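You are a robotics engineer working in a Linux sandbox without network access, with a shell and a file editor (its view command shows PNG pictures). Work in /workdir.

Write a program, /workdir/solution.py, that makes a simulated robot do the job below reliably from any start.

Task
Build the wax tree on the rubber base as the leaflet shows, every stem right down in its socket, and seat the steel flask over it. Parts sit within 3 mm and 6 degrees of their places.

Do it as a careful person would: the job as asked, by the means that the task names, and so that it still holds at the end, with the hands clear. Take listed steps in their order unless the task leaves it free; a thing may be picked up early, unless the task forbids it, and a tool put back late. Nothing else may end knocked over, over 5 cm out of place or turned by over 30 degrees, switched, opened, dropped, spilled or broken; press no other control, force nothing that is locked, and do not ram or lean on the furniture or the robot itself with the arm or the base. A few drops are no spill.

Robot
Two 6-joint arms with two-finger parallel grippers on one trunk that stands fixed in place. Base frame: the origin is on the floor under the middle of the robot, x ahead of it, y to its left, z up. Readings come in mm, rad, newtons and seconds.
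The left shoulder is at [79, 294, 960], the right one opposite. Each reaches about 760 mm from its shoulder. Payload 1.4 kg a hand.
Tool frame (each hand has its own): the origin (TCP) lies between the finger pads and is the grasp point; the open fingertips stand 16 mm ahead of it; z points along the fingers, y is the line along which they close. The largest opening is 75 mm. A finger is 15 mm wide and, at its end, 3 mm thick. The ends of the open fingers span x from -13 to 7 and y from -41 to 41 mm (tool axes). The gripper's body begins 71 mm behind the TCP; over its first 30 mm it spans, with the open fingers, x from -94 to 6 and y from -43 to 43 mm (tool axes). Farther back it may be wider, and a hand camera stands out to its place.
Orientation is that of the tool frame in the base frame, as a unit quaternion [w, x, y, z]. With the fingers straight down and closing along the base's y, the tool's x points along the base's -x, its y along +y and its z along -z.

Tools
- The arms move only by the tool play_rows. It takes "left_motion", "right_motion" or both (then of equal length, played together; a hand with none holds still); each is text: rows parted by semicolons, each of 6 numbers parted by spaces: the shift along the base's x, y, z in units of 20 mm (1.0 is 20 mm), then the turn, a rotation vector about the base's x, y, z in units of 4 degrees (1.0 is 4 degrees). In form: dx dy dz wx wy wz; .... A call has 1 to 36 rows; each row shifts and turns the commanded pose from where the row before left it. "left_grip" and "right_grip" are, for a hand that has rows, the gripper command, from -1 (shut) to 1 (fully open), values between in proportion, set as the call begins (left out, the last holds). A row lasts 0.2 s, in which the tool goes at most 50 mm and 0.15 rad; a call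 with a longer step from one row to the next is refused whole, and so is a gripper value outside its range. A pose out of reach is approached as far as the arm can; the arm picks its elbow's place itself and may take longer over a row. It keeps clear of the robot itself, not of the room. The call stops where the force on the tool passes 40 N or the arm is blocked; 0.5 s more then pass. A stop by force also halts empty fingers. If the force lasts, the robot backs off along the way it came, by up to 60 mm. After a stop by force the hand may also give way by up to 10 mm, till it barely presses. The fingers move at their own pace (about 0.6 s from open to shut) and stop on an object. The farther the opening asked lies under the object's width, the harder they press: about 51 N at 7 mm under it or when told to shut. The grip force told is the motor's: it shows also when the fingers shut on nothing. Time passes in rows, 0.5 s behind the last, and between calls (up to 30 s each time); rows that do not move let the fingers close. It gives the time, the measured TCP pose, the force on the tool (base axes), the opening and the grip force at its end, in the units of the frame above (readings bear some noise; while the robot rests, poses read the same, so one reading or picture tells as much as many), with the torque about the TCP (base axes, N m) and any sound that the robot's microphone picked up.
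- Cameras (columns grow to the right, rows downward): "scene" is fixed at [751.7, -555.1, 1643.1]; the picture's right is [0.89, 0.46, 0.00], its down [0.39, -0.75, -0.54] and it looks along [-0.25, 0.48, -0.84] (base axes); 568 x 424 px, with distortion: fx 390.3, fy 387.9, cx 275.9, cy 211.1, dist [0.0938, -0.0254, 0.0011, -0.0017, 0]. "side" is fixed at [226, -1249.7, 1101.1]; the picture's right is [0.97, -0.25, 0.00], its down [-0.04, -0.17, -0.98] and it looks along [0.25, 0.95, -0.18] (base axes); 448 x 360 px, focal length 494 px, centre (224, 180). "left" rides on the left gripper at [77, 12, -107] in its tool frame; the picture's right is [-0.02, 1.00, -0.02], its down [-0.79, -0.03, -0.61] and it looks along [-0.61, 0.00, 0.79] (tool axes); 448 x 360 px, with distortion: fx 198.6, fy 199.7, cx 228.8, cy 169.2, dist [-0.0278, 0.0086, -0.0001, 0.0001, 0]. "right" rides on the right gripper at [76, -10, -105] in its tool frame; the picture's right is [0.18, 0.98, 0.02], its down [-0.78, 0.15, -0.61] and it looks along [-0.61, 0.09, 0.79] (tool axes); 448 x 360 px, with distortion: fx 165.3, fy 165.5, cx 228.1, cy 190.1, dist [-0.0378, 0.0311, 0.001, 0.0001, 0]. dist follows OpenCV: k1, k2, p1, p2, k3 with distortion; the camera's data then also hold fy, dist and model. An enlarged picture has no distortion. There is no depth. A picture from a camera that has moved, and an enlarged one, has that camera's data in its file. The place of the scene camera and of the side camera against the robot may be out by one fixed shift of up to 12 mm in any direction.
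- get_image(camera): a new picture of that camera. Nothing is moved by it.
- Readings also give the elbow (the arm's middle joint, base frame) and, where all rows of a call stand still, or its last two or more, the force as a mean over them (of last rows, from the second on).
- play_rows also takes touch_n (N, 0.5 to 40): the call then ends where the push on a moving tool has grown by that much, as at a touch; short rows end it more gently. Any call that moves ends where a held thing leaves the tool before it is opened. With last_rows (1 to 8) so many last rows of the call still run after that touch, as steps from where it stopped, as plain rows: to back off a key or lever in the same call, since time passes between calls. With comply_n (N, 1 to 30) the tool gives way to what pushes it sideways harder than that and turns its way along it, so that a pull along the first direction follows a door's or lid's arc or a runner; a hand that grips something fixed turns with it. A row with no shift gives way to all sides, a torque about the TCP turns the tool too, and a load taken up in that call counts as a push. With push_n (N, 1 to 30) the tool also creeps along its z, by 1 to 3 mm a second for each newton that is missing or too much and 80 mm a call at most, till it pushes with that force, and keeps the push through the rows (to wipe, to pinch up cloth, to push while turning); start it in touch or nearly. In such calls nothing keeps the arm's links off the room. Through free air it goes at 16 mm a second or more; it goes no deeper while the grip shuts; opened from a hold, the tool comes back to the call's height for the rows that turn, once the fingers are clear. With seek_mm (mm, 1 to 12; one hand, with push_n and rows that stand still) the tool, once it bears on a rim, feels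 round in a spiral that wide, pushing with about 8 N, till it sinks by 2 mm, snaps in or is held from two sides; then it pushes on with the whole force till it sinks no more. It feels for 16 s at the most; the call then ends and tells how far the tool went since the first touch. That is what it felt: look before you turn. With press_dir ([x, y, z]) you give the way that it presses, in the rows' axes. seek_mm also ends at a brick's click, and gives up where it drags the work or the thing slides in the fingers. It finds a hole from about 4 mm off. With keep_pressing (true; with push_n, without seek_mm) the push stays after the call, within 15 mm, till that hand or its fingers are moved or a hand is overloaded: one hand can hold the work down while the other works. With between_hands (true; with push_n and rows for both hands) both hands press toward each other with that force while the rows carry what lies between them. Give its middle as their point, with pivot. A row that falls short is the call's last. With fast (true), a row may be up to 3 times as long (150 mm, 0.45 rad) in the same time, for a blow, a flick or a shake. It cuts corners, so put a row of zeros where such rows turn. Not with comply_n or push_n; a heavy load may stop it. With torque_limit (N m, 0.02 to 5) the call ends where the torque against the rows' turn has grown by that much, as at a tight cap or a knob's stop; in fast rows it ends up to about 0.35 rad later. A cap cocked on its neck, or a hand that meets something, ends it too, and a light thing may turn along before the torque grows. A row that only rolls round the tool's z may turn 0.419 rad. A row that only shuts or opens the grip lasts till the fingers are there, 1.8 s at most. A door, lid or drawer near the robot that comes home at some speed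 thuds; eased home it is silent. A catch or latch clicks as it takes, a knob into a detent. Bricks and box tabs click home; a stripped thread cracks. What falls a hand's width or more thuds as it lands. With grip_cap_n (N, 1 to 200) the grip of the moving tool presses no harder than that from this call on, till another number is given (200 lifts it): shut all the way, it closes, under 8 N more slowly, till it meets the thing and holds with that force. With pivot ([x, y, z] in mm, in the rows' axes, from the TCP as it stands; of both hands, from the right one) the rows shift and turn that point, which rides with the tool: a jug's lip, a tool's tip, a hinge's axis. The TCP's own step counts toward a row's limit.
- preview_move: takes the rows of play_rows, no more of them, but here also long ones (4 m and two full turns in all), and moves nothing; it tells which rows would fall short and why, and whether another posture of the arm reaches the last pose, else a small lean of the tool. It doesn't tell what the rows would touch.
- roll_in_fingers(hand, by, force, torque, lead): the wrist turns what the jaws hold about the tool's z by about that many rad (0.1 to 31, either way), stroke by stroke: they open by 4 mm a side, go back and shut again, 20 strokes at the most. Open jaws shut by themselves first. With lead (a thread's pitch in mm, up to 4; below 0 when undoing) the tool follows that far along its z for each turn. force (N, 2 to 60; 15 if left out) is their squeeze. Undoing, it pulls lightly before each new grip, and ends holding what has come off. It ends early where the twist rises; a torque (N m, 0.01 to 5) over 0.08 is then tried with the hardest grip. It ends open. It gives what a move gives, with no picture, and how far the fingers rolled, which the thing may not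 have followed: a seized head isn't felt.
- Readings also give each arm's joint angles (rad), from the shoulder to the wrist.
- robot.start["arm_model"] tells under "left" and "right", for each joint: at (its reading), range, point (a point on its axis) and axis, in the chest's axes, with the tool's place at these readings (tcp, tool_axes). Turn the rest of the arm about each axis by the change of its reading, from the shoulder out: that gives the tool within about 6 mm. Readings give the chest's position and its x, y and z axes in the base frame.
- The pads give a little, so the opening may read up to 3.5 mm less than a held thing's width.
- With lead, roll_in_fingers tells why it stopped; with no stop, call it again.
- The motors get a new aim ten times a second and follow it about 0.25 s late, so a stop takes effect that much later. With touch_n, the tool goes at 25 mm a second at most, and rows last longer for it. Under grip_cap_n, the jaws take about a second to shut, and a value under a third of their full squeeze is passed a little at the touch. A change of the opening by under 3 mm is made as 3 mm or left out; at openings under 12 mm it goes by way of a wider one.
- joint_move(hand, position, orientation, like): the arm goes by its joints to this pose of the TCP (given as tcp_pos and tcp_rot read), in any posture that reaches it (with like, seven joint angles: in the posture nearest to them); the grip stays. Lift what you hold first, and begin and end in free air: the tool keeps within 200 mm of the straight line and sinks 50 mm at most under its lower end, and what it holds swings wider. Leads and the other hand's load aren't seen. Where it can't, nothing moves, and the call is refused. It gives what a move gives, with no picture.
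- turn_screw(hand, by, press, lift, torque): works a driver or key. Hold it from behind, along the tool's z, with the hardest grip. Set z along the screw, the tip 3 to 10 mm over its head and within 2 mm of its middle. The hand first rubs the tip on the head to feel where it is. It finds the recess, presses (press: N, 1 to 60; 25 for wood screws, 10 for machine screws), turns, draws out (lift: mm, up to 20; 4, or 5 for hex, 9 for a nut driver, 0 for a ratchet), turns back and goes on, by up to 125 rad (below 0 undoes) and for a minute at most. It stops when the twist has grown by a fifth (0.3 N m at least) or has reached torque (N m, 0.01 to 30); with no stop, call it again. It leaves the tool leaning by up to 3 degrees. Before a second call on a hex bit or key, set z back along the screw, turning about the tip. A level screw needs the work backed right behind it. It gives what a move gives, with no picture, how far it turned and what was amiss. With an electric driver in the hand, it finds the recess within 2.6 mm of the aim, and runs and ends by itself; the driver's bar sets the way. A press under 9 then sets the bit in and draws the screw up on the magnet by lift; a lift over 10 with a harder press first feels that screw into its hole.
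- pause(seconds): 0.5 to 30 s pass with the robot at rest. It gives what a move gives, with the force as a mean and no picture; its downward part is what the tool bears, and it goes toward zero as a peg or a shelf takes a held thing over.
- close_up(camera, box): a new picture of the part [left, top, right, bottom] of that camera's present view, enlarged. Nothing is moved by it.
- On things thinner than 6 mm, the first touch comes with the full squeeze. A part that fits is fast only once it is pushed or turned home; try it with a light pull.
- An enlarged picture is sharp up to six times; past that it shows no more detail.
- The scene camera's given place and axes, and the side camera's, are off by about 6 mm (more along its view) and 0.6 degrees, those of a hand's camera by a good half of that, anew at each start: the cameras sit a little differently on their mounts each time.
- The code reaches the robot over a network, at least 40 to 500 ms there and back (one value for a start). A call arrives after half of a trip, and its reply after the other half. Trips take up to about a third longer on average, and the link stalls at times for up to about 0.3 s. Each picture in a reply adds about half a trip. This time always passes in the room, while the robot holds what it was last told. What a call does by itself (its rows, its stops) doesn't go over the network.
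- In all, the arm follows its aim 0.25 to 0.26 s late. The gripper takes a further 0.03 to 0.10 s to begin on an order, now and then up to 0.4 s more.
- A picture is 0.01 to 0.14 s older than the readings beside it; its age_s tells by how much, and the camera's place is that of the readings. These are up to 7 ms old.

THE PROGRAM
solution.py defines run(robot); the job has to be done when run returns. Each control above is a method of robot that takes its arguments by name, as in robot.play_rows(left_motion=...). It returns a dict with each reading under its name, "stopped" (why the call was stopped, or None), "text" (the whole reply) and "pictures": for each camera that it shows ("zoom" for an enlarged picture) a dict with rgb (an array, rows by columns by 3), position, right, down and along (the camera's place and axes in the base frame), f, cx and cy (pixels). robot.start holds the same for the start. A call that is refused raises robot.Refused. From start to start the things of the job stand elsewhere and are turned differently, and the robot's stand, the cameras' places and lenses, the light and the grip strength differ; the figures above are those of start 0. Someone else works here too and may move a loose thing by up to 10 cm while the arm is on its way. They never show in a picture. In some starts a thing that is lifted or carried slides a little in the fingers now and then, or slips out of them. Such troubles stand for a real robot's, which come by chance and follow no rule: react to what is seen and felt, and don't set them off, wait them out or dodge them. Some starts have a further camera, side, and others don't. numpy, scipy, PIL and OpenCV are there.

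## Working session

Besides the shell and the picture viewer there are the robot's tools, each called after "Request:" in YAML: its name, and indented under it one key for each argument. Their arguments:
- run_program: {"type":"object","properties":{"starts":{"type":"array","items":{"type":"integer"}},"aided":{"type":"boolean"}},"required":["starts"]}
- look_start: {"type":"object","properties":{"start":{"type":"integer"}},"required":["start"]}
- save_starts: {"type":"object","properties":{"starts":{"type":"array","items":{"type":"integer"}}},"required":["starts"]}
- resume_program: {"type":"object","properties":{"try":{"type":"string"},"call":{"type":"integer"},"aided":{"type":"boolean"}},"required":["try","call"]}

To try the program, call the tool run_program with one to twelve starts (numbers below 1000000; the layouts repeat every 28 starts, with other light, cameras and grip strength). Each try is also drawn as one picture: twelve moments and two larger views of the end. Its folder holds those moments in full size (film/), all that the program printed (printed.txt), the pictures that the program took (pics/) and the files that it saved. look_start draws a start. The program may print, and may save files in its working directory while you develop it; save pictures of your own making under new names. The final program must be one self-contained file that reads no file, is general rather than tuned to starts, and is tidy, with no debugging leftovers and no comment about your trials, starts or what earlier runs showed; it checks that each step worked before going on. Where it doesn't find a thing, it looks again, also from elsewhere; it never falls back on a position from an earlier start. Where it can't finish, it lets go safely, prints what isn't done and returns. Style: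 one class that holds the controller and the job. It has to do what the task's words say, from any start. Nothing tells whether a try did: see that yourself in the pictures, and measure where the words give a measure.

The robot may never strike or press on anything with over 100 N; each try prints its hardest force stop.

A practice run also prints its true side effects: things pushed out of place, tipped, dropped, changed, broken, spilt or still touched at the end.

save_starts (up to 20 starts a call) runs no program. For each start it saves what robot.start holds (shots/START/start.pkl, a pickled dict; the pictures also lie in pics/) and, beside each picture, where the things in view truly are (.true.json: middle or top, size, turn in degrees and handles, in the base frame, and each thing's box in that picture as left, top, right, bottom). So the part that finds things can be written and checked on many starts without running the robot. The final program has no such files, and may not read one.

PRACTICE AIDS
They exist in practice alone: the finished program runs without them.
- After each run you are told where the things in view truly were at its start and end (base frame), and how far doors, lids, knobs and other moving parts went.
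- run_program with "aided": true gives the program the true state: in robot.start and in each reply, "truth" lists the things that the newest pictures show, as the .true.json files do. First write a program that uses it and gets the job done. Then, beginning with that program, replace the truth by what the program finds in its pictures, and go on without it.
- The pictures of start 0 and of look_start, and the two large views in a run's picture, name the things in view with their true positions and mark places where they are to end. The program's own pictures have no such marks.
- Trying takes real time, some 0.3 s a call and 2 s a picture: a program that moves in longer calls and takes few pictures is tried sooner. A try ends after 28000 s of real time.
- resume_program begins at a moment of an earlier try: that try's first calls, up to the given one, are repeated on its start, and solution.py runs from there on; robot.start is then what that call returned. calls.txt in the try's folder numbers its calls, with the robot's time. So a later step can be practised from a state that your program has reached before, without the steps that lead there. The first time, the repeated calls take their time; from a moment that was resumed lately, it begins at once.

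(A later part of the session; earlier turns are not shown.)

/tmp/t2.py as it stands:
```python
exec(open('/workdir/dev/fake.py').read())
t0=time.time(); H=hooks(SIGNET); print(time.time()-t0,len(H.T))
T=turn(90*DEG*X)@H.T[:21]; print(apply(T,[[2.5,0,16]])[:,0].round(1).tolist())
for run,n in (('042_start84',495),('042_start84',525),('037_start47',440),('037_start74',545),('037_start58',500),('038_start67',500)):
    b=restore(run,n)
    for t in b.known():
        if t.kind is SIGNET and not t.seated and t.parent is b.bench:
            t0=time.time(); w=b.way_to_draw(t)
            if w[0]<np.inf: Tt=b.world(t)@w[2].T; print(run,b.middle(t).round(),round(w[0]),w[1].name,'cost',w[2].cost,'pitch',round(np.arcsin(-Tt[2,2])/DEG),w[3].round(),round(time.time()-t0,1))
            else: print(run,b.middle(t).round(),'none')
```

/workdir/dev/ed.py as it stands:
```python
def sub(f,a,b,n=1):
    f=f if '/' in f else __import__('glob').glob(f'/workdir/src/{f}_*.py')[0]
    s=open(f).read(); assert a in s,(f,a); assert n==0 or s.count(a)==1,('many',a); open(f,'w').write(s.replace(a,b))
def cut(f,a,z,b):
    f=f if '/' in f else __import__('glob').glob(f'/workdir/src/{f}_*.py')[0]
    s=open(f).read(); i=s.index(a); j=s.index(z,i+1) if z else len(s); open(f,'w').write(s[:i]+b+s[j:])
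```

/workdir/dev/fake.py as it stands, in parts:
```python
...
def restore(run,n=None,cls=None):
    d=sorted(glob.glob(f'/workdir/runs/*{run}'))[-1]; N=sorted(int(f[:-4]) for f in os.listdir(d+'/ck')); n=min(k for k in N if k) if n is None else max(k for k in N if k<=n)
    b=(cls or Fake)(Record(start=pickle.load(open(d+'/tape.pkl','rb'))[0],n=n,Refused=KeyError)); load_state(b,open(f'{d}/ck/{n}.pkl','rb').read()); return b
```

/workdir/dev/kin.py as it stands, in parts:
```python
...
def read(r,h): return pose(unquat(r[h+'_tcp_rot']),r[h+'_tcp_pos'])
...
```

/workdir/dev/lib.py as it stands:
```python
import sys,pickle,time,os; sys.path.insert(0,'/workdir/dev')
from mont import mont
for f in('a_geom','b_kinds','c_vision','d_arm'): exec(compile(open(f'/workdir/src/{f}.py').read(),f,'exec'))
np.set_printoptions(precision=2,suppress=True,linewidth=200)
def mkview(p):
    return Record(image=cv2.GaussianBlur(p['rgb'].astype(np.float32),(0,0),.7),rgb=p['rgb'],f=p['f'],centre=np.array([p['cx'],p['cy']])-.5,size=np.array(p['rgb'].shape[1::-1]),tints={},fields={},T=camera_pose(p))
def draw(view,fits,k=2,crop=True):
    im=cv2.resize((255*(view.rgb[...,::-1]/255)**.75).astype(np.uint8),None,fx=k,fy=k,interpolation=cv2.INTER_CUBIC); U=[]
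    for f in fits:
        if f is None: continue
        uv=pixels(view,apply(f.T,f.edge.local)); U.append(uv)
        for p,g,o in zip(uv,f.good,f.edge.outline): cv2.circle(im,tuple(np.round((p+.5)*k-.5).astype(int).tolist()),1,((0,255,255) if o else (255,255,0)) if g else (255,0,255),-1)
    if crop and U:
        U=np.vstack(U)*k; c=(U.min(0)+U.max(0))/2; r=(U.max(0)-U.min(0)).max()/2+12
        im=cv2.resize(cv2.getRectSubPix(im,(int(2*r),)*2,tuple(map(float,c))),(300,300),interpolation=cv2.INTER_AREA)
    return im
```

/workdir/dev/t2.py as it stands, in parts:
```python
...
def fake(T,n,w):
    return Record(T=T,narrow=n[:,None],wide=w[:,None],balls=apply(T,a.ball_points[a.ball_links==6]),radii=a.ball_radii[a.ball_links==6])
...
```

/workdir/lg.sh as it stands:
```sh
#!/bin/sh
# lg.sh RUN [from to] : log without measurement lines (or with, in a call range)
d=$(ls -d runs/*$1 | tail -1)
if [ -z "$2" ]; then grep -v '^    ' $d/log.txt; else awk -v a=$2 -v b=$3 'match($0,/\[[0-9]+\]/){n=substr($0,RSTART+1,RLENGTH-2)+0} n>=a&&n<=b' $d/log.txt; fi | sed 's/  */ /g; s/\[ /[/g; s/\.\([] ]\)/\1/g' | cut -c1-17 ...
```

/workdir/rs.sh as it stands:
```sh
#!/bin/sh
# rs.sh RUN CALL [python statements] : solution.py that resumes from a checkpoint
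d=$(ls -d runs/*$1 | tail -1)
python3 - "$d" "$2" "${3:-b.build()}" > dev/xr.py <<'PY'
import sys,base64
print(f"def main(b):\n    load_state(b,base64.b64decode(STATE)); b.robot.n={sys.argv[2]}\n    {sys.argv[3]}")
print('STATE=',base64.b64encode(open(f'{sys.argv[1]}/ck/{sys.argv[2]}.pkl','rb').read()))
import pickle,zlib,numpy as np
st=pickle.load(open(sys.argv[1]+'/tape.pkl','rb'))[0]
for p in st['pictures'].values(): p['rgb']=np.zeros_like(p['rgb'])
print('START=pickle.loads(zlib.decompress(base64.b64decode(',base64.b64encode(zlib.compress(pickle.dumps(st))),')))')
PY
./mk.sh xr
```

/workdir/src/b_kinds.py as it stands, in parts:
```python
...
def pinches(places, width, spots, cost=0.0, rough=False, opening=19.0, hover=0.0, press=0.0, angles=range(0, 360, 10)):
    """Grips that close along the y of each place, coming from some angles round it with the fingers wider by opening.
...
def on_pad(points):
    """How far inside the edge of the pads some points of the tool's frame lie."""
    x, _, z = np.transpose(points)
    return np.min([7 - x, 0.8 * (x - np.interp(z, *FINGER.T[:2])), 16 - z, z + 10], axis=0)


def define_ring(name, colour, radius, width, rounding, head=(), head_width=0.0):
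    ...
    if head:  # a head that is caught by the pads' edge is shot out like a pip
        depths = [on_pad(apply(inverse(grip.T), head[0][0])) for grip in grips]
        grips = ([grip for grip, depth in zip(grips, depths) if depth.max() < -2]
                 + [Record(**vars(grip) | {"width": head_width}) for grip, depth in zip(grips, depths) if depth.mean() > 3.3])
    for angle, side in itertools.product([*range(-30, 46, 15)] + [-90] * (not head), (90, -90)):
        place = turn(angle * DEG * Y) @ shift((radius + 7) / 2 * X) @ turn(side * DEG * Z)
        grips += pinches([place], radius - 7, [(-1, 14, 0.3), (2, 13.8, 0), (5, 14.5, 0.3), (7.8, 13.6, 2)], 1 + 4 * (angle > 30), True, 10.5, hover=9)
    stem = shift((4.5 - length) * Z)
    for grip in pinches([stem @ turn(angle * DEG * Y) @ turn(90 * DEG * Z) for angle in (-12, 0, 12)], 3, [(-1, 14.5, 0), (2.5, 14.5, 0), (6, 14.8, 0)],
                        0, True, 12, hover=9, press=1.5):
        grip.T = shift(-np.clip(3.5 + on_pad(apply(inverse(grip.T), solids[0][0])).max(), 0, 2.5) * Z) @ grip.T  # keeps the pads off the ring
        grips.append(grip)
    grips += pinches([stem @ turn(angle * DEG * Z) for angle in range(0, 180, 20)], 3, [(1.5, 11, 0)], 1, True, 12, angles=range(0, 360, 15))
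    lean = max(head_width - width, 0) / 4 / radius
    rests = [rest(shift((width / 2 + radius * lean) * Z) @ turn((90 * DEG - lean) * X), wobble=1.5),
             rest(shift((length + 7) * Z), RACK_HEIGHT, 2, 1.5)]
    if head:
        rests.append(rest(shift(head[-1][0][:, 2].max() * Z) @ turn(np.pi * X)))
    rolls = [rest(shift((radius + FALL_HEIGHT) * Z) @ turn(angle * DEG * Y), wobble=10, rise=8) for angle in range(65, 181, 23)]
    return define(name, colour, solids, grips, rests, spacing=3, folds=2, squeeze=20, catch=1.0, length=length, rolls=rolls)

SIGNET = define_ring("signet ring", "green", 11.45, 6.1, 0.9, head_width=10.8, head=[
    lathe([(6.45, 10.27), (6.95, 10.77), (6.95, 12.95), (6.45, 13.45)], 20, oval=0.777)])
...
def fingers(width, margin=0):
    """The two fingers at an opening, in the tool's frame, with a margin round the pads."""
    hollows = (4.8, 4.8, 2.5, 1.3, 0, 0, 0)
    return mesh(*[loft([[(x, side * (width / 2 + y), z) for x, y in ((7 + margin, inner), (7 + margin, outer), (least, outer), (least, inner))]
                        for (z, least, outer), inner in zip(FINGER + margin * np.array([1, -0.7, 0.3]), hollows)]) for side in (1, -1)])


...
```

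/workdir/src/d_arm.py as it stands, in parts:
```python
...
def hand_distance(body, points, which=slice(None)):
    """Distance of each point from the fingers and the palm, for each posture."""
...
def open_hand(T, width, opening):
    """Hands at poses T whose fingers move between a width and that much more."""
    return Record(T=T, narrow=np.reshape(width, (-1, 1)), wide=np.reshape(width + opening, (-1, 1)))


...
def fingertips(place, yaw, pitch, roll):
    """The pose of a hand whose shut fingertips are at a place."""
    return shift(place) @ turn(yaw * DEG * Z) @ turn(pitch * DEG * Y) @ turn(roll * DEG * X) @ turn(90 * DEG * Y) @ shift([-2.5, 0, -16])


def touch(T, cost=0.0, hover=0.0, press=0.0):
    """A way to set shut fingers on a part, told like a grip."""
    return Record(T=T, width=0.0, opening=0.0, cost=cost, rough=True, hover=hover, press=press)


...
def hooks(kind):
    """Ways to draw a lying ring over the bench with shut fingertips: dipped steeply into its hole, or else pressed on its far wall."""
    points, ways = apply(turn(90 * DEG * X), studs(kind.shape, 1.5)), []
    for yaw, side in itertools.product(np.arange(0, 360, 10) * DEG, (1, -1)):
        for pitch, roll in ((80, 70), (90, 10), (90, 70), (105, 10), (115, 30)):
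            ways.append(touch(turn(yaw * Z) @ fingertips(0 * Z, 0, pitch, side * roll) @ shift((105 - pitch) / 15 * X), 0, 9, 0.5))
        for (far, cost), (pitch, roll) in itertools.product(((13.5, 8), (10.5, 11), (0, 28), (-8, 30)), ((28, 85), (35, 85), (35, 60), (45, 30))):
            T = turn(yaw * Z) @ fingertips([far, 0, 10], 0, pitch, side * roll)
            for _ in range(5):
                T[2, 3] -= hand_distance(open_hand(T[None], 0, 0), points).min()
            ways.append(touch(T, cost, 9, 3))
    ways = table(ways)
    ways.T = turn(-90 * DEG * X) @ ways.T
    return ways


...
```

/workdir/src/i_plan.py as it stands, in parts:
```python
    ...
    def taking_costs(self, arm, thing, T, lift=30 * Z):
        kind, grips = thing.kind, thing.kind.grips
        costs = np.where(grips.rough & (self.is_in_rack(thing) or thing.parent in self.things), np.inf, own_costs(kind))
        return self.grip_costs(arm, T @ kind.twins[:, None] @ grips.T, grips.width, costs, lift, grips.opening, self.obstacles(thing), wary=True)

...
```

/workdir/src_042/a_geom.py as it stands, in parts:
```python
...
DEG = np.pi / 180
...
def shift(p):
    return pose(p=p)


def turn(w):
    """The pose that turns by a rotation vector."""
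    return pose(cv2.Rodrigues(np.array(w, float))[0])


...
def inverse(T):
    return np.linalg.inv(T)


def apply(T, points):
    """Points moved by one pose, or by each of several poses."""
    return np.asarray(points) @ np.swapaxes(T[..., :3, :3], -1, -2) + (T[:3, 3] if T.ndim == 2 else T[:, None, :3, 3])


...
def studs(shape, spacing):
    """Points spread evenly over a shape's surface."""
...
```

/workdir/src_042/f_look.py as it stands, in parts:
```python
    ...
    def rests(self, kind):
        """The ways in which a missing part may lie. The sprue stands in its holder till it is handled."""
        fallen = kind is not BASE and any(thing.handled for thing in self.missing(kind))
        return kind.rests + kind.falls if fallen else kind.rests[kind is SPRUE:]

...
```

```bash
cd /workdir && export OMP_NUM_THREADS=1 OPENBLAS_NUM_THREADS=1 && python3 dev/why4.py 042_start84 495 signet 14; ls runs/*047_start84/film runs/*047_start84/pics | head -40; ls shots/0/pics
```

```text
left [240. 390. 736.] stem dir [-0.76 -0.65 -0.09] 201.0 taking inf
 p 40 [-0.14 -0.75  1.95  1.18  0.34  1.98] lw [0.1  0.13 0.1 ] w 3.0 own 2.0 room [-5.  2. 15.] bare [-5. 18. 16.] trunk [16. 38. 16.] dip [0. 0. 0.]
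 p 75 [ 0.53 -1.03  2.07  0.78 -0.05 -0.17] lw [0.42 0.47 0.43] w 3.0 own 1.4 room [-6.  1. -6.] bare [-6.  1. -6.] trunk [-6.  1. -6.] dip [31. 71. 11.]
 p 37 [ 0.   -0.67  1.78  1.36  0.21  2.05] lw [0.04 0.05 0.04] w 3.0 own 2.7 room [-6.  7. 20.] bare [-6. 15. 24.] trunk [34. 61. 34.] dip [0. 0. 0.]
 p 37 [-0.15 -0.82  2.05  0.87  0.8  -1.01] lw [0.44 0.52 0.43] w 3.0 own 2.8 room [-6.  1. -5.] bare [-6.  3. -5.] trunk [-5.  3. -5.] dip [0. 0. 0.]
 p 40 [-0.29 -0.77  2.1   0.99  0.48  1.91] lw [0.17 0.23 0.17] w 3.0 own 2.0 room [-6.  1. -6.] bare [-6. 10. -6.] trunk [-6. 10. -6.] dip [16.  1.  0.]
 p 65 [ 0.34 -1.43  2.6   0.09  0.29 -0.85] lw [-0.11 -0.1  -0.07] w 4.4 own 2.5 room [ 4.  4. 10.] bare [ 4.  4. 10.] trunk [10.  4. 10.] dip [0. 0. 0.]
 p 66 [ 0.38 -1.46  2.63  0.15  0.33 -1.08] lw [-0.13 -0.11 -0.09] w 4.4 own 6.5 room [-11. -14. -11.] bare [-11. -14. -11.] trunk [-11. -14. -11.] dip [0. 0. 0.]
 p 85 [ 0.57 -1.2   2.27  0.57 -0.06 -0.34] lw [0.22 0.26 0.24] w 3.0 own 1.1 room [-15. -14. -15.] bare [-15. -14. -15.] trunk [-15. -14. -15.] dip [0. 0. 0.]
 p 65 [ 0.41 -1.47  2.66  0.04  0.27 -0.78] lw [-0.17 -0.16 -0.13] w 4.4 own 2.5 room [ -7. -13.  -7.] bare [ -7. -13.  -7.] trunk [ -7. -13.  -7.] dip [0. 0. 0.]
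 p 37 [-0.14 -1.21  2.62  0.17  0.93 -1.67] lw [-0.13 -0.04 -0.12] w 4.4 own 8.2 room [-14. -18. -14.] bare [-14. -18. -14.] trunk [-14. -18. -14.] dip [2. 0. 0.]
 p 37 [-0.16 -1.19  2.61  0.18  0.93 -1.7 ] lw [-0.12 -0.04 -0.11] w 4.4 own 7.5 room [-14. -18. -14.] bare [-14. -18. -14.] trunk [-14. -18. -14.] dip [4. 0. 0.]
 p 23 [-0.45 -0.78  2.32  0.5   1.12 -1.11] lw [0.18 0.27 0.14] w 3.0 own 2.0 room [-18. -18. -18.] bare [-18. -18. -18.] trunk [-18. -18. -18.] dip [17. 13.  0.]
 p 85 [ 0.44 -1.18  2.24  0.59  0.01 -0.06] lw [0.25 0.29 0.27] w 3.0 own 1.1 room [-18. -18. -18.] bare [-18. -18. -18.] trunk [-18. -18. -18.] dip [0. 0. 0.]
 p 85 [ 0.43 -1.32  2.41  0.39  0.02 -0.06] lw [0.08 0.11 0.11] w 3.0 own 1.8 room [-18. -18. -18.] bare [-18. -18. -18.] trunk [-18. -18. -18.] dip [0. 0. 0.]
right [240. 390. 736.] stem dir [-0.76 -0.65 -0.09] 713.0 taking inf
 p 36 [ 1.33  0.07 -0.    0.56 -0.11  0.02] lw [-0.16  0.51 -0.03] w 4.4 own 3.4 room [-10. -17.  -7.] bare [-10. -17.  -7.] trunk [ -7. -17.  -7.] dip [7. 0. 0.]
 p 36 [ 1.33  0.07 -0.02  0.57 -0.11  0.01] lw [-0.18  0.49 -0.17] w 4.4 own 4.2 room [ -9. -16.  -6.] bare [ -9. -16.  -6.] trunk [ -6. -16.  -6.] dip [6. 0. 0.]
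 p 31 [ 1.2  -0.1   0.52  0.15  0.32  0.88] lw [0.37 0.71 0.42] w 3.0 own 2.0 room [-18. -18. -18.] bare [-18. -18. -18.] trunk [-18. -18. -18.] dip [7. 0. 0.]
 p 23 [ 1.26 -0.2   0.86 -0.26  0.06  0.94] lw [0.68 0.83 0.76] w 3.0 own 2.0 room [-21. -18. -18.] bare [-21. -18. -18.] trunk [-18. -18. -18.] dip [18. 13.  0.]
 p 45 [ 1.28  0.08 -0.06  0.77  0.05  0.71] lw [-0.22  0.37 -0.21] w 3.0 own 2.0 room [-18. -18. -18.] bare [-18. -18. -18.] trunk [-18. -18. -18.] dip [0. 0. 0.]
 p 37 [ 1.32  0.07 -0.03  0.59  0.1  -0.16] lw [-0.18  0.47 -0.18] w 4.4 own 8.2 room [-24. -18. -15.] bare [-24. -18. -15.] trunk [-15. -18. -15.] dip [44.  0. 14.]
 p 33 [ 1.33 -0.21  0.67  0.13 -0.16  0.73] lw [0.51 0.81 0.54] w 3.0 own 2.0 room [-18. -25. -18.] bare [-18. -25. -18.] trunk [-18. -25. -18.] dip [10.  0.  0.]
 p 37 [ 1.31  0.07 -0.01  0.58  0.1  -0.16] lw [-0.17  0.5  -0.14] w 4.4 own 7.5 room [-26. -18. -14.] bare [-26. -18. -14.] trunk [-15. -18. -14.] dip [46.  0. 16.]
 p 37 [ 1.26 -0.2   0.76  0.19  0.48 -2.3 ] lw [-0.26 -0.28 -0.26] w 3.0 own 2.0 room [-28. -20. -28.] bare [-28. -20. -28.] trunk [-28. -20. -28.] dip [5. 0. 0.]
 p 20 [ 1.15  0.05  0.4   0.24  0.99 -2.27] lw [-0.23 -0.29 -0.23] w 3.0 own 2.0 room [-32. -23.  -2.] bare [-32. -23.  -2.] trunk [ 6. 26.  6.] dip [48. 37. 18.]
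 p 36 [ 1.36  0.08 -0.04  0.58 -0.14  0.03] lw [-0.19  0.46 -0.19] w 4.4 own 4.2 room [-23. -33. -23.] bare [-23. -33. -23.] trunk [-23. -33. -23.] dip [6. 0. 0.]
 p 36 [ 1.36  0.08 -0.02  0.57 -0.14  0.03] lw [-0.18  0.49 -0.17] w 4.4 own 3.6 room [-24. -34. -23.] bare [-24. -34. -23.] trunk [-24. -34. -23.] dip [8. 0. 0.]
 p 18 [ 1.21 -0.08  0.82 -0.31  0.71 -2.05] lw [-0.01 -0.03 -0.01] w 3.0 own 2.0 room [-35. -24. -18.] bare [-35. -24. -18.] trunk [-18.  -6. -18.] dip [35. 47.  5.]
 p 15 [ 1.15  0.03  0.55 -0.28  0.53  1.15] lw [0.39 0.61 0.5 ] w 3.0 own 2.0 room [-35. -26. -18.] bare [-35. -26. -18.] trunk [-18. -18. -18.] dip [35. 26.  5.]
runs/047_start84/film:
00_793s.png
01_793s.png
02_793s.png
03_793s.png
04_793s.png
05_793s.png
06_821s.png
07_821s.png
08_821s.png
09_821s.png
10_821s.png
11_821s.png

runs/047_start84/pics:
545_zoom.json
545_zoom.png
549_zoom.json
549_zoom.png
550_zoom.json
550_zoom.png
551_zoom.json
551_zoom.png
552_zoom.json
552_zoom.png
554_zoom.json
554_zoom.png
555_zoom.json
555_zoom.png
557_zoom.json
557_zoom.png
558_zoom.json
558_zoom.png
560_zoom.json
560_zoom.png
561_zoom.json
561_zoom.png
000_left.json
000_left.png
000_left.true.json
000_right.json
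000_right.png
000_right.true.json
000_scene.json
000_scene.png
000_scene.true.json
000_side.json
000_side.png
000_side.true.json
```

View /workdir/start0/pics/000_scene.png

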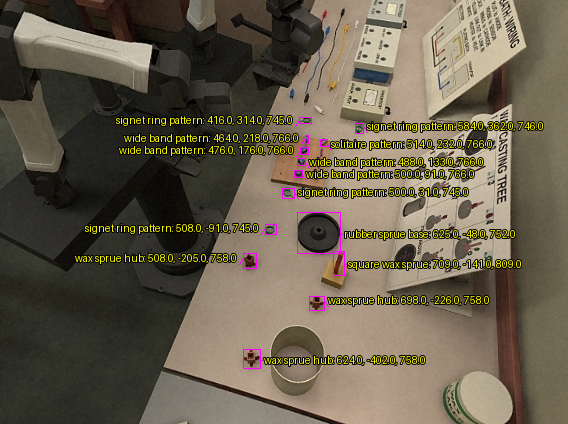

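```bash
cd /workdir && cat dev/far.py; cat dev/fake.py | head -70; python3 - <<'E'
import json
d=json.load(open('/workdir/shots/0/pics/000_scene.true.json'))
print(json.dumps(d if isinstance(d,list) else d, indent=0)[:900])
E
```

```text
exec(open('/workdir/dev/fake.py').read())
b=restore('033_start22',200); b.clutter=b.clutter*0; a=b.arms[1]
for t in (b.things[1],b.things[3],b.things[2],b.things[7],b.things[8],b.things[0]):
  for o in b.things: o.found=o is t
  out=[]
  for D in range(660,810,10):
    n=0; cs=[]
    for yaw in (0,20,40,60,80):
        T=b.bench.T@shift(np.r_[a.foot[:2]+D*np.array([np.cos(.1),np.sin(.1)]),0])@turn(yaw*DEG*Z)@t.kind.rests[t.kind in (SPRUE,BAND,SOLITAIRE)].T
        c=b.taking_costs(a,t,T); cs.append(c.min())
    out.append(f'{D}:{np.isfinite(cs).sum()}')
    if not np.isfinite(cs).any(): break
  print(t.kind.name,len(t.kind.grips.T),*out)
# offline builder with ideal perception, from surveyed states
exec(open('/workdir/dev/lib.py').read())
import glob,traceback
def log(*a):
    if VERB: print(*a,flush=True)
VERB=0
exec(compile(''.join(open(f).read() for f in sorted(glob.glob('/workdir/src/[e-y]_*.py'))),'cls','exec'))
def thaw(d,cls=WaxTreeBuilder):
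    S,W=pickle.load(open(d+'/state.pkl','rb')); st=pickle.load(open(d+'/tape.pkl','rb'))[0]
    b=cls(Record(start=st,n=0,Refused=KeyError)); b.doubt=S['doubt']
    for f,s in zip(b.frames,S['frames']):
        for k,v in s.items(): setattr(f,k,(None if v is None else b.frames[v]) if k=='parent' else f.kind.rests[1 if f.kind is SPRUE else v] if k=='rest' else v if v.ndim else v.item())
    for a in b.arms: b.refresh(a)
    b.surveyed=True
    for t in b.things: t.sure, t.witness = t.found, np.zeros(3)
    for name,rgb,f,c,T,_ in W:
        cam=Record(parent=b.bench,T=T,slot=slice(0,6),motion=np.eye(6))
        b.chart(Record(image=cv2.GaussianBlur(cv2.resize(rgb,None,fx=2,fy=2).astype(np.float32),(0,0),.7),f=f,centre=c,size=2*np.array(rgb.shape[1::-1]),camera=cam))
    return b
def mapim(b):
    im=cv2.applyColorMap((255*np.sqrt(b.clutter/360)).astype(np.uint8),cv2.COLORMAP_JET); im[b.bare>0]=140; im[b.bare>1]=210; im=cv2.resize(im,None,fx=2,fy=2,interpolation=0)
    for t in b.known():
        i,j=cells(b.surface(t)); im[2*i,2*j]={'red':(0,0,255),'green':(0,120,0)}.get(t.kind.colour,(0,0,0))
    return im[::-1,::-1][20:,40:-40].copy()
class Fake(WaxTreeBuilder):
    reply={'left_gripper_force':0,'right_gripper_force':0}
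    def play(s,arm,aims,**k):
        s.robot.n+=1; s.rows=getattr(s,'rows',0)+len(aims); arm.errors*=0; arm.trim=np.zeros(6); arm.read=np.array(arm.goal); s.refresh(arm)
        if leeway(arm,arm.goal)<-.03: log('LIMIT',arm.name,arm.goal)
        g=k.get(arm.name+'_grip')
        if g is not None: arm.width=(g+1)*37.5 if g>-1 else s.closing
    def look(s,cam,things): s.robot.n+=1; return np.ones(len(things),bool)
    def grasp(s,arm,thing,grip): s.closing=grip.width; super().grasp(arm,thing,grip)
    def check_turn(s,t): pass
    def scan(s,c): pass
    def get_bearings(s,c,n): pass
    def draw(s,t,arm,hook,pull):
        s.search=lambda k:0; super().draw(t,arm,hook,pull); del s.search; t.found=t.sure=True; t.T=t.T@turn(.8*Z) if t.rest.holder else shift(pull)@t.T
    def is_stuck(s,a): return False
    def read_hole(s,c): return True
    def find_in_hand(s,a): return True
    def checkpoint(s):
        if s.failures>6: raise KeyError('gave up')
    def note_arrival(s,*a): pass
    def note_fit(s,*a): pass
    def slide(s,arm,T,pace=4): super().slide(arm,T,pace)
_d=open('/workdir/dev/debug.py').read(); exec(_d[_d.index('import io, zlib'):_d.index('LOG = open')])
def restore(run,n=None,cls=None):
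    d=sorted(glob.glob(f'/workdir/runs/*{run}'))[-1]; N=sorted(int(f[:-4]) for f in os.listdir(d+'/ck')); n=min(k for k in N if k) if n is None else max(k for k in N if k<=n)
    b=(cls or Fake)(Record(start=pickle.load(open(d+'/tape.pkl','rb'))[0],n=n,Refused=KeyError)); load_state(b,open(f'{d}/ck/{n}.pkl','rb').read()); return b
{
"time_s": 0.0,
"things": [
{
"name": "rubber sprue base",
"centre": [
625.0,
-48.0,
752.0
],
"size": [
112.0,
112.0,
22.0
],
"yaw": -106.0,
"tilt": 0,
"foot_top_z": [
741.0,
763.0
],
"box": [
297,
212,
340,
253
]
},
{
"name": "square wax sprue",
"centre": [
709.0,
-141.0,
809.0
],
"size": [
10.0,
10.0,
121.0
],
"yaw": 93.0,
"tilt": 0,
"foot_top_z": [
749.0,
870.0
],
"box": [
333,
251,
344,
275
]
},
{
"name": "wax sprue hub",
"centre": [
698.0,
-226.0,
758.0
],
"size": [
36.0,
36.0,
34.0
],
"yaw": 113.0,
"tilt": 0,
"foot_top_z": [
741.0,
775.0
],
"box": [
309,
296,
324,
310
]
},
{
"name": "signet ring pattern",
"centre": [
416.0,
314.0,
745.0
],
"size": [
23.0,
11.0,
38.0
],
"yaw": 129.0,
"tilt": 84,
"foot_top_z": [
737.0,
752.0
],
"box": [
299,
117,
311,
123
]
},
{
"name": "signet ring pattern",
"centre": [
584.0,
362.0,
746.0
],
"size": [
23.0,
11.0,
38.0
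],
"yaw": 3.0,
"tilt": 90,
"f
```

```bash
cd /workdir && export OMP_NUM_THREADS=1 OPENBLAS_NUM_THREADS=1 && cat > dev/near.py <<'E'
exec(open('/workdir/dev/fake.py').read())
import json
P=[]
for f in glob.glob('/workdir/shots/*/pics/000_scene.true.json'):
    th=json.load(open(f))['things']
    P.append(sorted([(t['centre'][0],t['centre'][1],t['name'][:9],int(f.split('/')[3])) for t in th])[0])
if len(sys.argv)>1: print(len(P),sorted(P)[:14])
b=restore('042_start84',495); b.clutter=b.clutter*0
t=[t for t in b.things if t.kind is SIGNET and not t.seated][0]
for o in b.things: o.found=o is t
for x in (220,240,260,280):
    out=[]
    for y in (0,100,200,300,400,500):
        cs=[]
        for yaw in range(0,360,20):
            T=b.bench.T@shift([x,y,0])@turn(yaw*DEG*Z)@t.kind.rests[0].T
            cs.append(min(b.taking_costs(a,t,T).min() for a in b.arms))
        out.append(''.join('#' if c==np.inf else '.' for c in cs))
    print(x,*out)
E
time python3 dev/near.py 1
```

```text
80 [(193.0, -3.0, 'signet ri', 15), (235.0, -51.0, 'signet ri', 7), (235.0, -51.0, 'signet ri', 35), (237.0, 115.0, 'signet ri', 4), (239.0, 251.0, 'signet ri', 11), (243.0, -239.0, 'wax sprue', 13), (243.0, -239.0, 'wax sprue', 41), (243.0, -239.0, 'wax sprue', 2001), (243.0, -9.0, 'signet ri', 43), (244.0, -46.0, 'wax sprue', 52), (244.0, -46.0, 'wax sprue', 80), (248.0, 332.0, 'signet ri', 20), (248.0, 332.0, 'signet ri', 48), (248.0, 332.0, 'signet ri', 1000)]
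220 .................. .................. ......##.......... ....#####......... .########......... ....#####.........
240 .................. .................. .................. .....##........... ....###........... .....##...........
260 .................. .................. .................. .....#............ ....##............ ..................
280 .................. .................. .................. .................. .................. ..................
real	0m11.929s
user	0m11.269s
sys	0m0.219s
```

```bash
cd /workdir && export OMP_NUM_THREADS=1 OPENBLAS_NUM_THREADS=1 && cp src/b_kinds.py /tmp/b_kinds.bak && python3 - <<'E'
exec(open('/workdir/dev/ed.py').read())
sub('b','''    for grip in pinches([stem @ turn(angle * DEG * Y) @ turn(90 * DEG * Z) for angle in (-12, 0, 12)], 3, [(-1, 14.5, 0), (2.5, 14.5, 0), (6, 14.8, 0)],
                        0, True, 12, hover=9, press=1.5):
        grip.T = shift(-np.clip(3.5 + on_pad(apply(inverse(grip.T), solids[0][0])).max(), 0, 2.5) * Z) @ grip.T  # keeps the pads off the ring
        grips.append(grip)
''','''    for angle, cost in ((-26, 5), (-12, 0), (0, 0), (12, 0), (26, 5)):
        for grip in pinches([stem @ turn(angle * DEG * Y) @ turn(90 * DEG * Z)], 3, [(-1, 14.5, 0), (2.5, 14.5, 0), (6, 14.8, 0)],
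                            cost, True, 12 + cost / 2, hover=9, press=1.5):
            grip.T = shift(-np.clip(3.5 + on_pad(apply(inverse(grip.T), solids[0][0])).max(), 0, 2.5) * Z) @ grip.T  # keeps the pads off the ring
            grips.append(grip)
''')
E
python3 dev/near.py; python3 dev/why4.py 042_start84 495 signet 4 | head -5
```

```text
220 .................. .................. ......##.......... ....#####......... .########......... ....#####.........
240 .................. .................. .................. .....##........... ....###........... .....##...........
260 .................. .................. .................. .....#............ ....##............ ..................
280 .................. .................. .................. .................. .................. ..................
left [240. 390. 736.] stem dir [-0.76 -0.65 -0.09] 201.0 taking inf
 p 84 [ 0.64 -1.21  2.31  0.54 -0.09 -0.51] lw [0.18 0.22 0.21] w 3.0 own 6.9 room [-1. -2. -1.] bare [-1. -2. -1.] trunk [-1. -2. -1.] dip [0. 0. 0.]
 p 40 [-0.14 -0.75  1.95  1.18  0.34  1.98] lw [0.1  0.13 0.1 ] w 3.0 own 2.0 room [-5.  2. 15.] bare [-5. 18. 16.] trunk [16. 38. 16.] dip [0. 0. 0.]
 p 75 [ 0.53 -1.03  2.07  0.78 -0.05 -0.17] lw [0.42 0.47 0.43] w 3.0 own 1.4 room [-6.  1. -6.] bare [-6.  1. -6.] trunk [-6.  1. -6.] dip [31. 71. 11.]
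 p 37 [ 0.   -0.67  1.78  1.36  0.21  2.05] lw [0.04 0.05 0.04] w 3.0 own 2.7 room [-6.  7. 20.] bare [-6. 15. 24.] trunk [34. 61. 34.] dip [0. 0. 0.]
```

```bash
cd /workdir && export OMP_NUM_THREADS=1 OPENBLAS_NUM_THREADS=1 && cp /tmp/b_kinds.bak src/b_kinds.py && cat > /tmp/t3.py <<'E'
exec(open('/workdir/dev/fake.py').read())
b=restore('042_start84',495); print(b.arms[0].limits.round(2))
pts=apply(turn(90*DEG*X),studs(SIGNET.shape,1.0))
for pitch,roll in ((80,70),(90,10),(90,70),(105,10),(115,30)):
    T=fingertips(0*Z,0,pitch,roll)@shift((105-pitch)/15*X)
    print(pitch,roll,'clear',hand_distance(open_hand(T[None],0,0),pts).min().round(1),'lowest',apply(T,fingers(0).points)[:,2].min().round(1))
for pitch in (45,55,65,72,80,90):
  for roll in (0,30,60,90):
    best=(-9,)
    for dx in np.arange(-6,6.1,.5):
      for dy in np.arange(-4,4.1,.5):
        T=fingertips([dx,dy,0],0,pitch,roll); T[2,3]-=apply(T,fingers(0).points)[:,2].min()+0.5
        best=max(best,(hand_distance(open_hand(T[None],0,0),pts).min().round(2),dx,dy,apply(T,[[2.5,0,16]])[0,2].round(1)))
    print(pitch,roll,best)
E
python3 /tmp/t3.py
```

```text
[[-3.01 -3.09  0.03 -1.24 -1.51 -2.04]
 [ 2.6   0.51  2.79  1.83  1.56  2.08]]
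80 70 clear 1.3 lowest -0.8
90 10 clear 1.2 lowest 0.0
90 70 clear 1.1 lowest 0.0
105 10 clear -1.2 lowest -1.3
115 30 clear -1.8 lowest -2.5
45 0 (np.float64(3.17), np.float64(3.5), np.float64(0.0), np.float64(2.7))
45 30 (np.float64(2.94), np.float64(3.5), np.float64(0.5), np.float64(3.2))
45 60 (np.float64(2.22), np.float64(3.0), np.float64(0.5), np.float64(2.7))
45 90 (np.float64(0.4), np.float64(2.5), np.float64(3.0), np.float64(1.4))
55 0 (np.float64(2.97), np.float64(2.0), np.float64(0.0), np.float64(2.1))
55 30 (np.float64(2.89), np.float64(2.0), np.float64(0.5), np.float64(2.5))
55 60 (np.float64(2.24), np.float64(3.0), np.float64(0.5), np.float64(2.1))
55 90 (np.float64(0.75), np.float64(2.0), np.float64(2.5), np.float64(1.0))
65 0 (np.float64(2.78), np.float64(1.0), np.float64(0.0), np.float64(1.4))
65 30 (np.float64(2.81), np.float64(1.0), np.float64(0.5), np.float64(1.7))
65 60 (np.float64(2.26), np.float64(1.0), np.float64(1.0), np.float64(1.4))
65 90 (np.float64(1.1), np.float64(1.5), np.float64(2.0), np.float64(0.6))
72 0 (np.float64(2.62), np.float64(0.5), np.float64(0.0), np.float64(0.9))
72 30 (np.float64(2.64), np.float64(0.5), np.float64(0.5), np.float64(1.1))
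72 60 (np.float64(2.04), np.float64(1.5), np.float64(1.0), np.float64(0.9))
72 90 (np.float64(1.28), np.float64(1.0), np.float64(2.0), np.float64(0.3))
80 0 (np.float64(2.23), np.float64(-0.5), np.float64(0.0), np.float64(0.3))
80 30 (np.float64(2.17), np.float64(-0.5), np.float64(0.5), np.float64(0.4))
80 60 (np.float64(1.71), np.float64(0.5), np.float64(1.5), np.float64(0.3))
80 90 (np.float64(1.42), np.float64(0.5), np.float64(2.0), np.float64(-0.0))
90 0 (np.float64(1.4), np.float64(-2.0), np.float64(0.0), np.float64(-0.5))
90 30 (np.float64(1.49), np.float64(-1.5), np.float64(1.0), np.float64(-0.5))
90 60 (np.float64(1.4), np.float64(-1.0), np.float64(1.5), np.float64(-0.5))
90 90 (np.float64(1.42), np.float64(0.0), np.float64(2.0), np.float64(-0.5))
```

```bash
cd /workdir && export OMP_NUM_THREADS=1 OPENBLAS_NUM_THREADS=1 && python3 - <<'E'
exec(open('/workdir/dev/ed.py').read())
sub('d','''        for pitch, roll in ((80, 70), (90, 10), (90, 70), (105, 10), (115, 30)):
            ways.append(touch(turn(yaw * Z) @ fingertips(0 * Z, 0, pitch, side * roll) @ shift((105 - pitch) / 15 * X), 0, 9, 0.5))
''','''        for (pitch, place), roll in itertools.product(((57, (2, 0, 2.3)), (72, (0.7, 0, 1.2))), (12, 45)):
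            ways.append(touch(turn(yaw * Z) @ fingertips(place, 0, pitch, side * roll), roll / 45, 9, 0.5))
''')
E
python3 /tmp/t2.py | tail -12; ./rs.sh 042_start84 495 "b.troubled=False; b.next_step(); b.next_step()"
```

```text
0.6062414646148682 1440
[[2.0, 0.0, 2.3], [2.0, 0.0, 2.3], [0.7, 0.0, 1.2], [0.7, 0.0, 1.2], [13.5, 0.0, 5.1], [13.5, 0.0, 4.8], [13.5, 0.0, 6.5], [13.5, 0.0, 6.2], [10.5, 0.0, 5.7], [10.5, 0.0, 5.5], [10.5, 0.0, 5.5], [10.5, 0.0, 4.8], [0.0, 0.0, 3.6], [0.0, 0.0, 2.9], [0.0, 0.0, 3.1], [0.0, 0.0, 1.8], [-8.0, 0.0, 5.5], [-8.0, 0.0, 5.2], [-8.0, 0.0, 6.3], [-8.0, 0.0, 5.7], [2.0, 0.0, 2.3]]
042_start84 [236. 386. 735.] -7 left cost 1.0 pitch 57 [ 58. -16.   0.] 2.6
042_start84 [238. 384. 736.] -7 left cost 1.0 pitch 56 [75.  0.  0.] 2.6
037_start47 [756.  65. 750.] 48 left cost 8.0 pitch 30 [-53.  53.   0.] 2.1
037_start47 [674.  74. 750.] 11 left cost 8.0 pitch 31 [-65. -38.   0.] 6.2
037_start47 [702. 229. 750.] 1 left cost 1.0 pitch 55 [-53. -53.   0.] 2.4
037_start74 [689.  24. 742.] 11 left cost 8.0 pitch 36 [-65.  37.   0.] 4.8
037_start58 [688.  88. 732.] 4 left cost 8.0 pitch 44 [-65.  37.   0.] 3.9
038_start67 [ 354. -106.  735.] none
038_start67 [387. 317. 735.] none
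```

Request:
resume_program:
  try: "042_start84"
  call: 495

```text
start 84: the program ran to its end; ended at 872 s after 41 calls; force stops 0; side effects: tree signet0 is still touched; picture: runs/048_start84/film.png
truly, at the start (base frame, mm): rubber sprue base middle [458.0, 19.0, 743.0], turned -106.0 degrees; square wax sprue middle [542.0, -74.0, 801.0], turned 93.0 degrees; wax sprue hub middle [531.0, -158.0, 749.0], turned 113.0 degrees; signet ring pattern middle [249.0, 382.0, 736.0], turned 129.0 degrees; signet ring pattern middle [417.0, 430.0, 737.0], turned 3.0 degrees; signet ring pattern middle [333.0, 99.0, 736.0], turned 76.0 degrees; signet ring pattern middle [341.0, -24.0, 736.0], turned -8.0 degrees; wax sprue hub middle [341.0, -138.0, 749.0], turned -5.0 degrees; wide band pattern middle [297.0, 285.0, 757.0], turned -68.0 degrees; wide band pattern middle [309.0, 243.0, 757.0], turned 44.0 degrees; wide band pattern middle [321.0, 201.0, 757.0], turned 176.0 degrees; wide band pattern middle [333.0, 158.0, 757.0], turned -156.0 degrees; wax sprue hub middle [457.0, -334.0, 749.0], turned 121.0 degrees; solitaire pattern middle [347.0, 299.0, 757.0], turned 48.0 degrees; solitaire pattern middle [359.0, 257.0, 757.0], turned 117.0 degrees; solitaire pattern middle [371.0, 215.0, 757.0], turned -77.0 degrees
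truly, at the end (base frame, mm): rubber sprue base middle [407.0, 32.0, 743.0], turned -136.0 degrees; square wax sprue middle [407.0, 32.0, 799.0], turned 134.0 degrees; wax sprue hub middle [407.0, 31.0, 771.0], turned 133.0 degrees; signet ring pattern middle [304.0, 376.0, 765.0], turned 173.0 degrees; signet ring pattern middle [423.0, 15.0, 776.0], turned 133.0 degrees; signet ring pattern middle [391.0, 15.0, 776.0], turned -137.0 degrees; signet ring pattern middle [423.0, 47.0, 776.0], turned -137.0 degrees; wax sprue hub middle [341.0, -138.0, 749.0], turned -5.0 degrees; wide band pattern middle [297.0, 285.0, 757.0], turned -68.0 degrees; wide band pattern middle [309.0, 243.0, 757.0], turned 44.0 degrees; wide band pattern middle [321.0, 201.0, 757.0], turned 176.0 degrees; wide band pattern middle [333.0, 158.0, 757.0], turned -156.0 degrees; wax sprue hub middle [457.0, -334.0, 749.0], turned 121.0 degrees; solitaire pattern middle [347.0, 299.0, 757.0], turned 48.0 degrees; solitaire pattern middle [359.0, 257.0, 757.0], turned 117.0 degrees; solitaire pattern middle [371.0, 215.0, 757.0], turned -77.0 degrees
seated 5 calls 536 time 63 wait 51
```

```bash
cd /workdir && ./lg.sh 048_start84 | tail -32
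```

```text
costs [1000] [1000]
DRAW signet ring [236 386 735] left 0.0 [-0.7 -0.7 -0 4.6 -2.1 16.8] pitch 57 [75 0 0]
 turn 3.9 0 3.9 1.84
 dock [502] 0 [3.7 -2.8 -33.7] [0 1 -0] F [1 -0 -1]
 dock [505] 9 [-0.5 0.8 0.3] [-0 -0 0] F [1 -0 2]
 dock [508] 0 [-0.9 0.8 -0.4] [0 -0 0] F [1 0 1]
 drawn [1.4 0.4 1.1] [-2 0 0]
SEARCH signet ring
 bearings left 1 1
costs [17] [17]
PICK signet ring [291 381 736] left 3.0 [1 -0 -0.2 22.1 0 11 ] pitch 85
 turn 3.79 0 3.79 1.7
 dock [523] 0 [-1.6 0.1 -35.5] [-1 -1 0] F [0 -1 2]
 dock [526] 9.0 [-2 -0.5 0.4] [0 -1 -0] F [-0 0 1]
 dock [529] 9.0 [-0.2 -0.6 -0.3] [0 0 0] F [-0 -0 1]
 dock [532] 0 [-0.7 -0.3 1.4] [0 0 0] F [-1 0 3]
 closed 1.8 28.5
 in hand [-0.7 0.1 1.3 -0.2 0.2 0.1]
```

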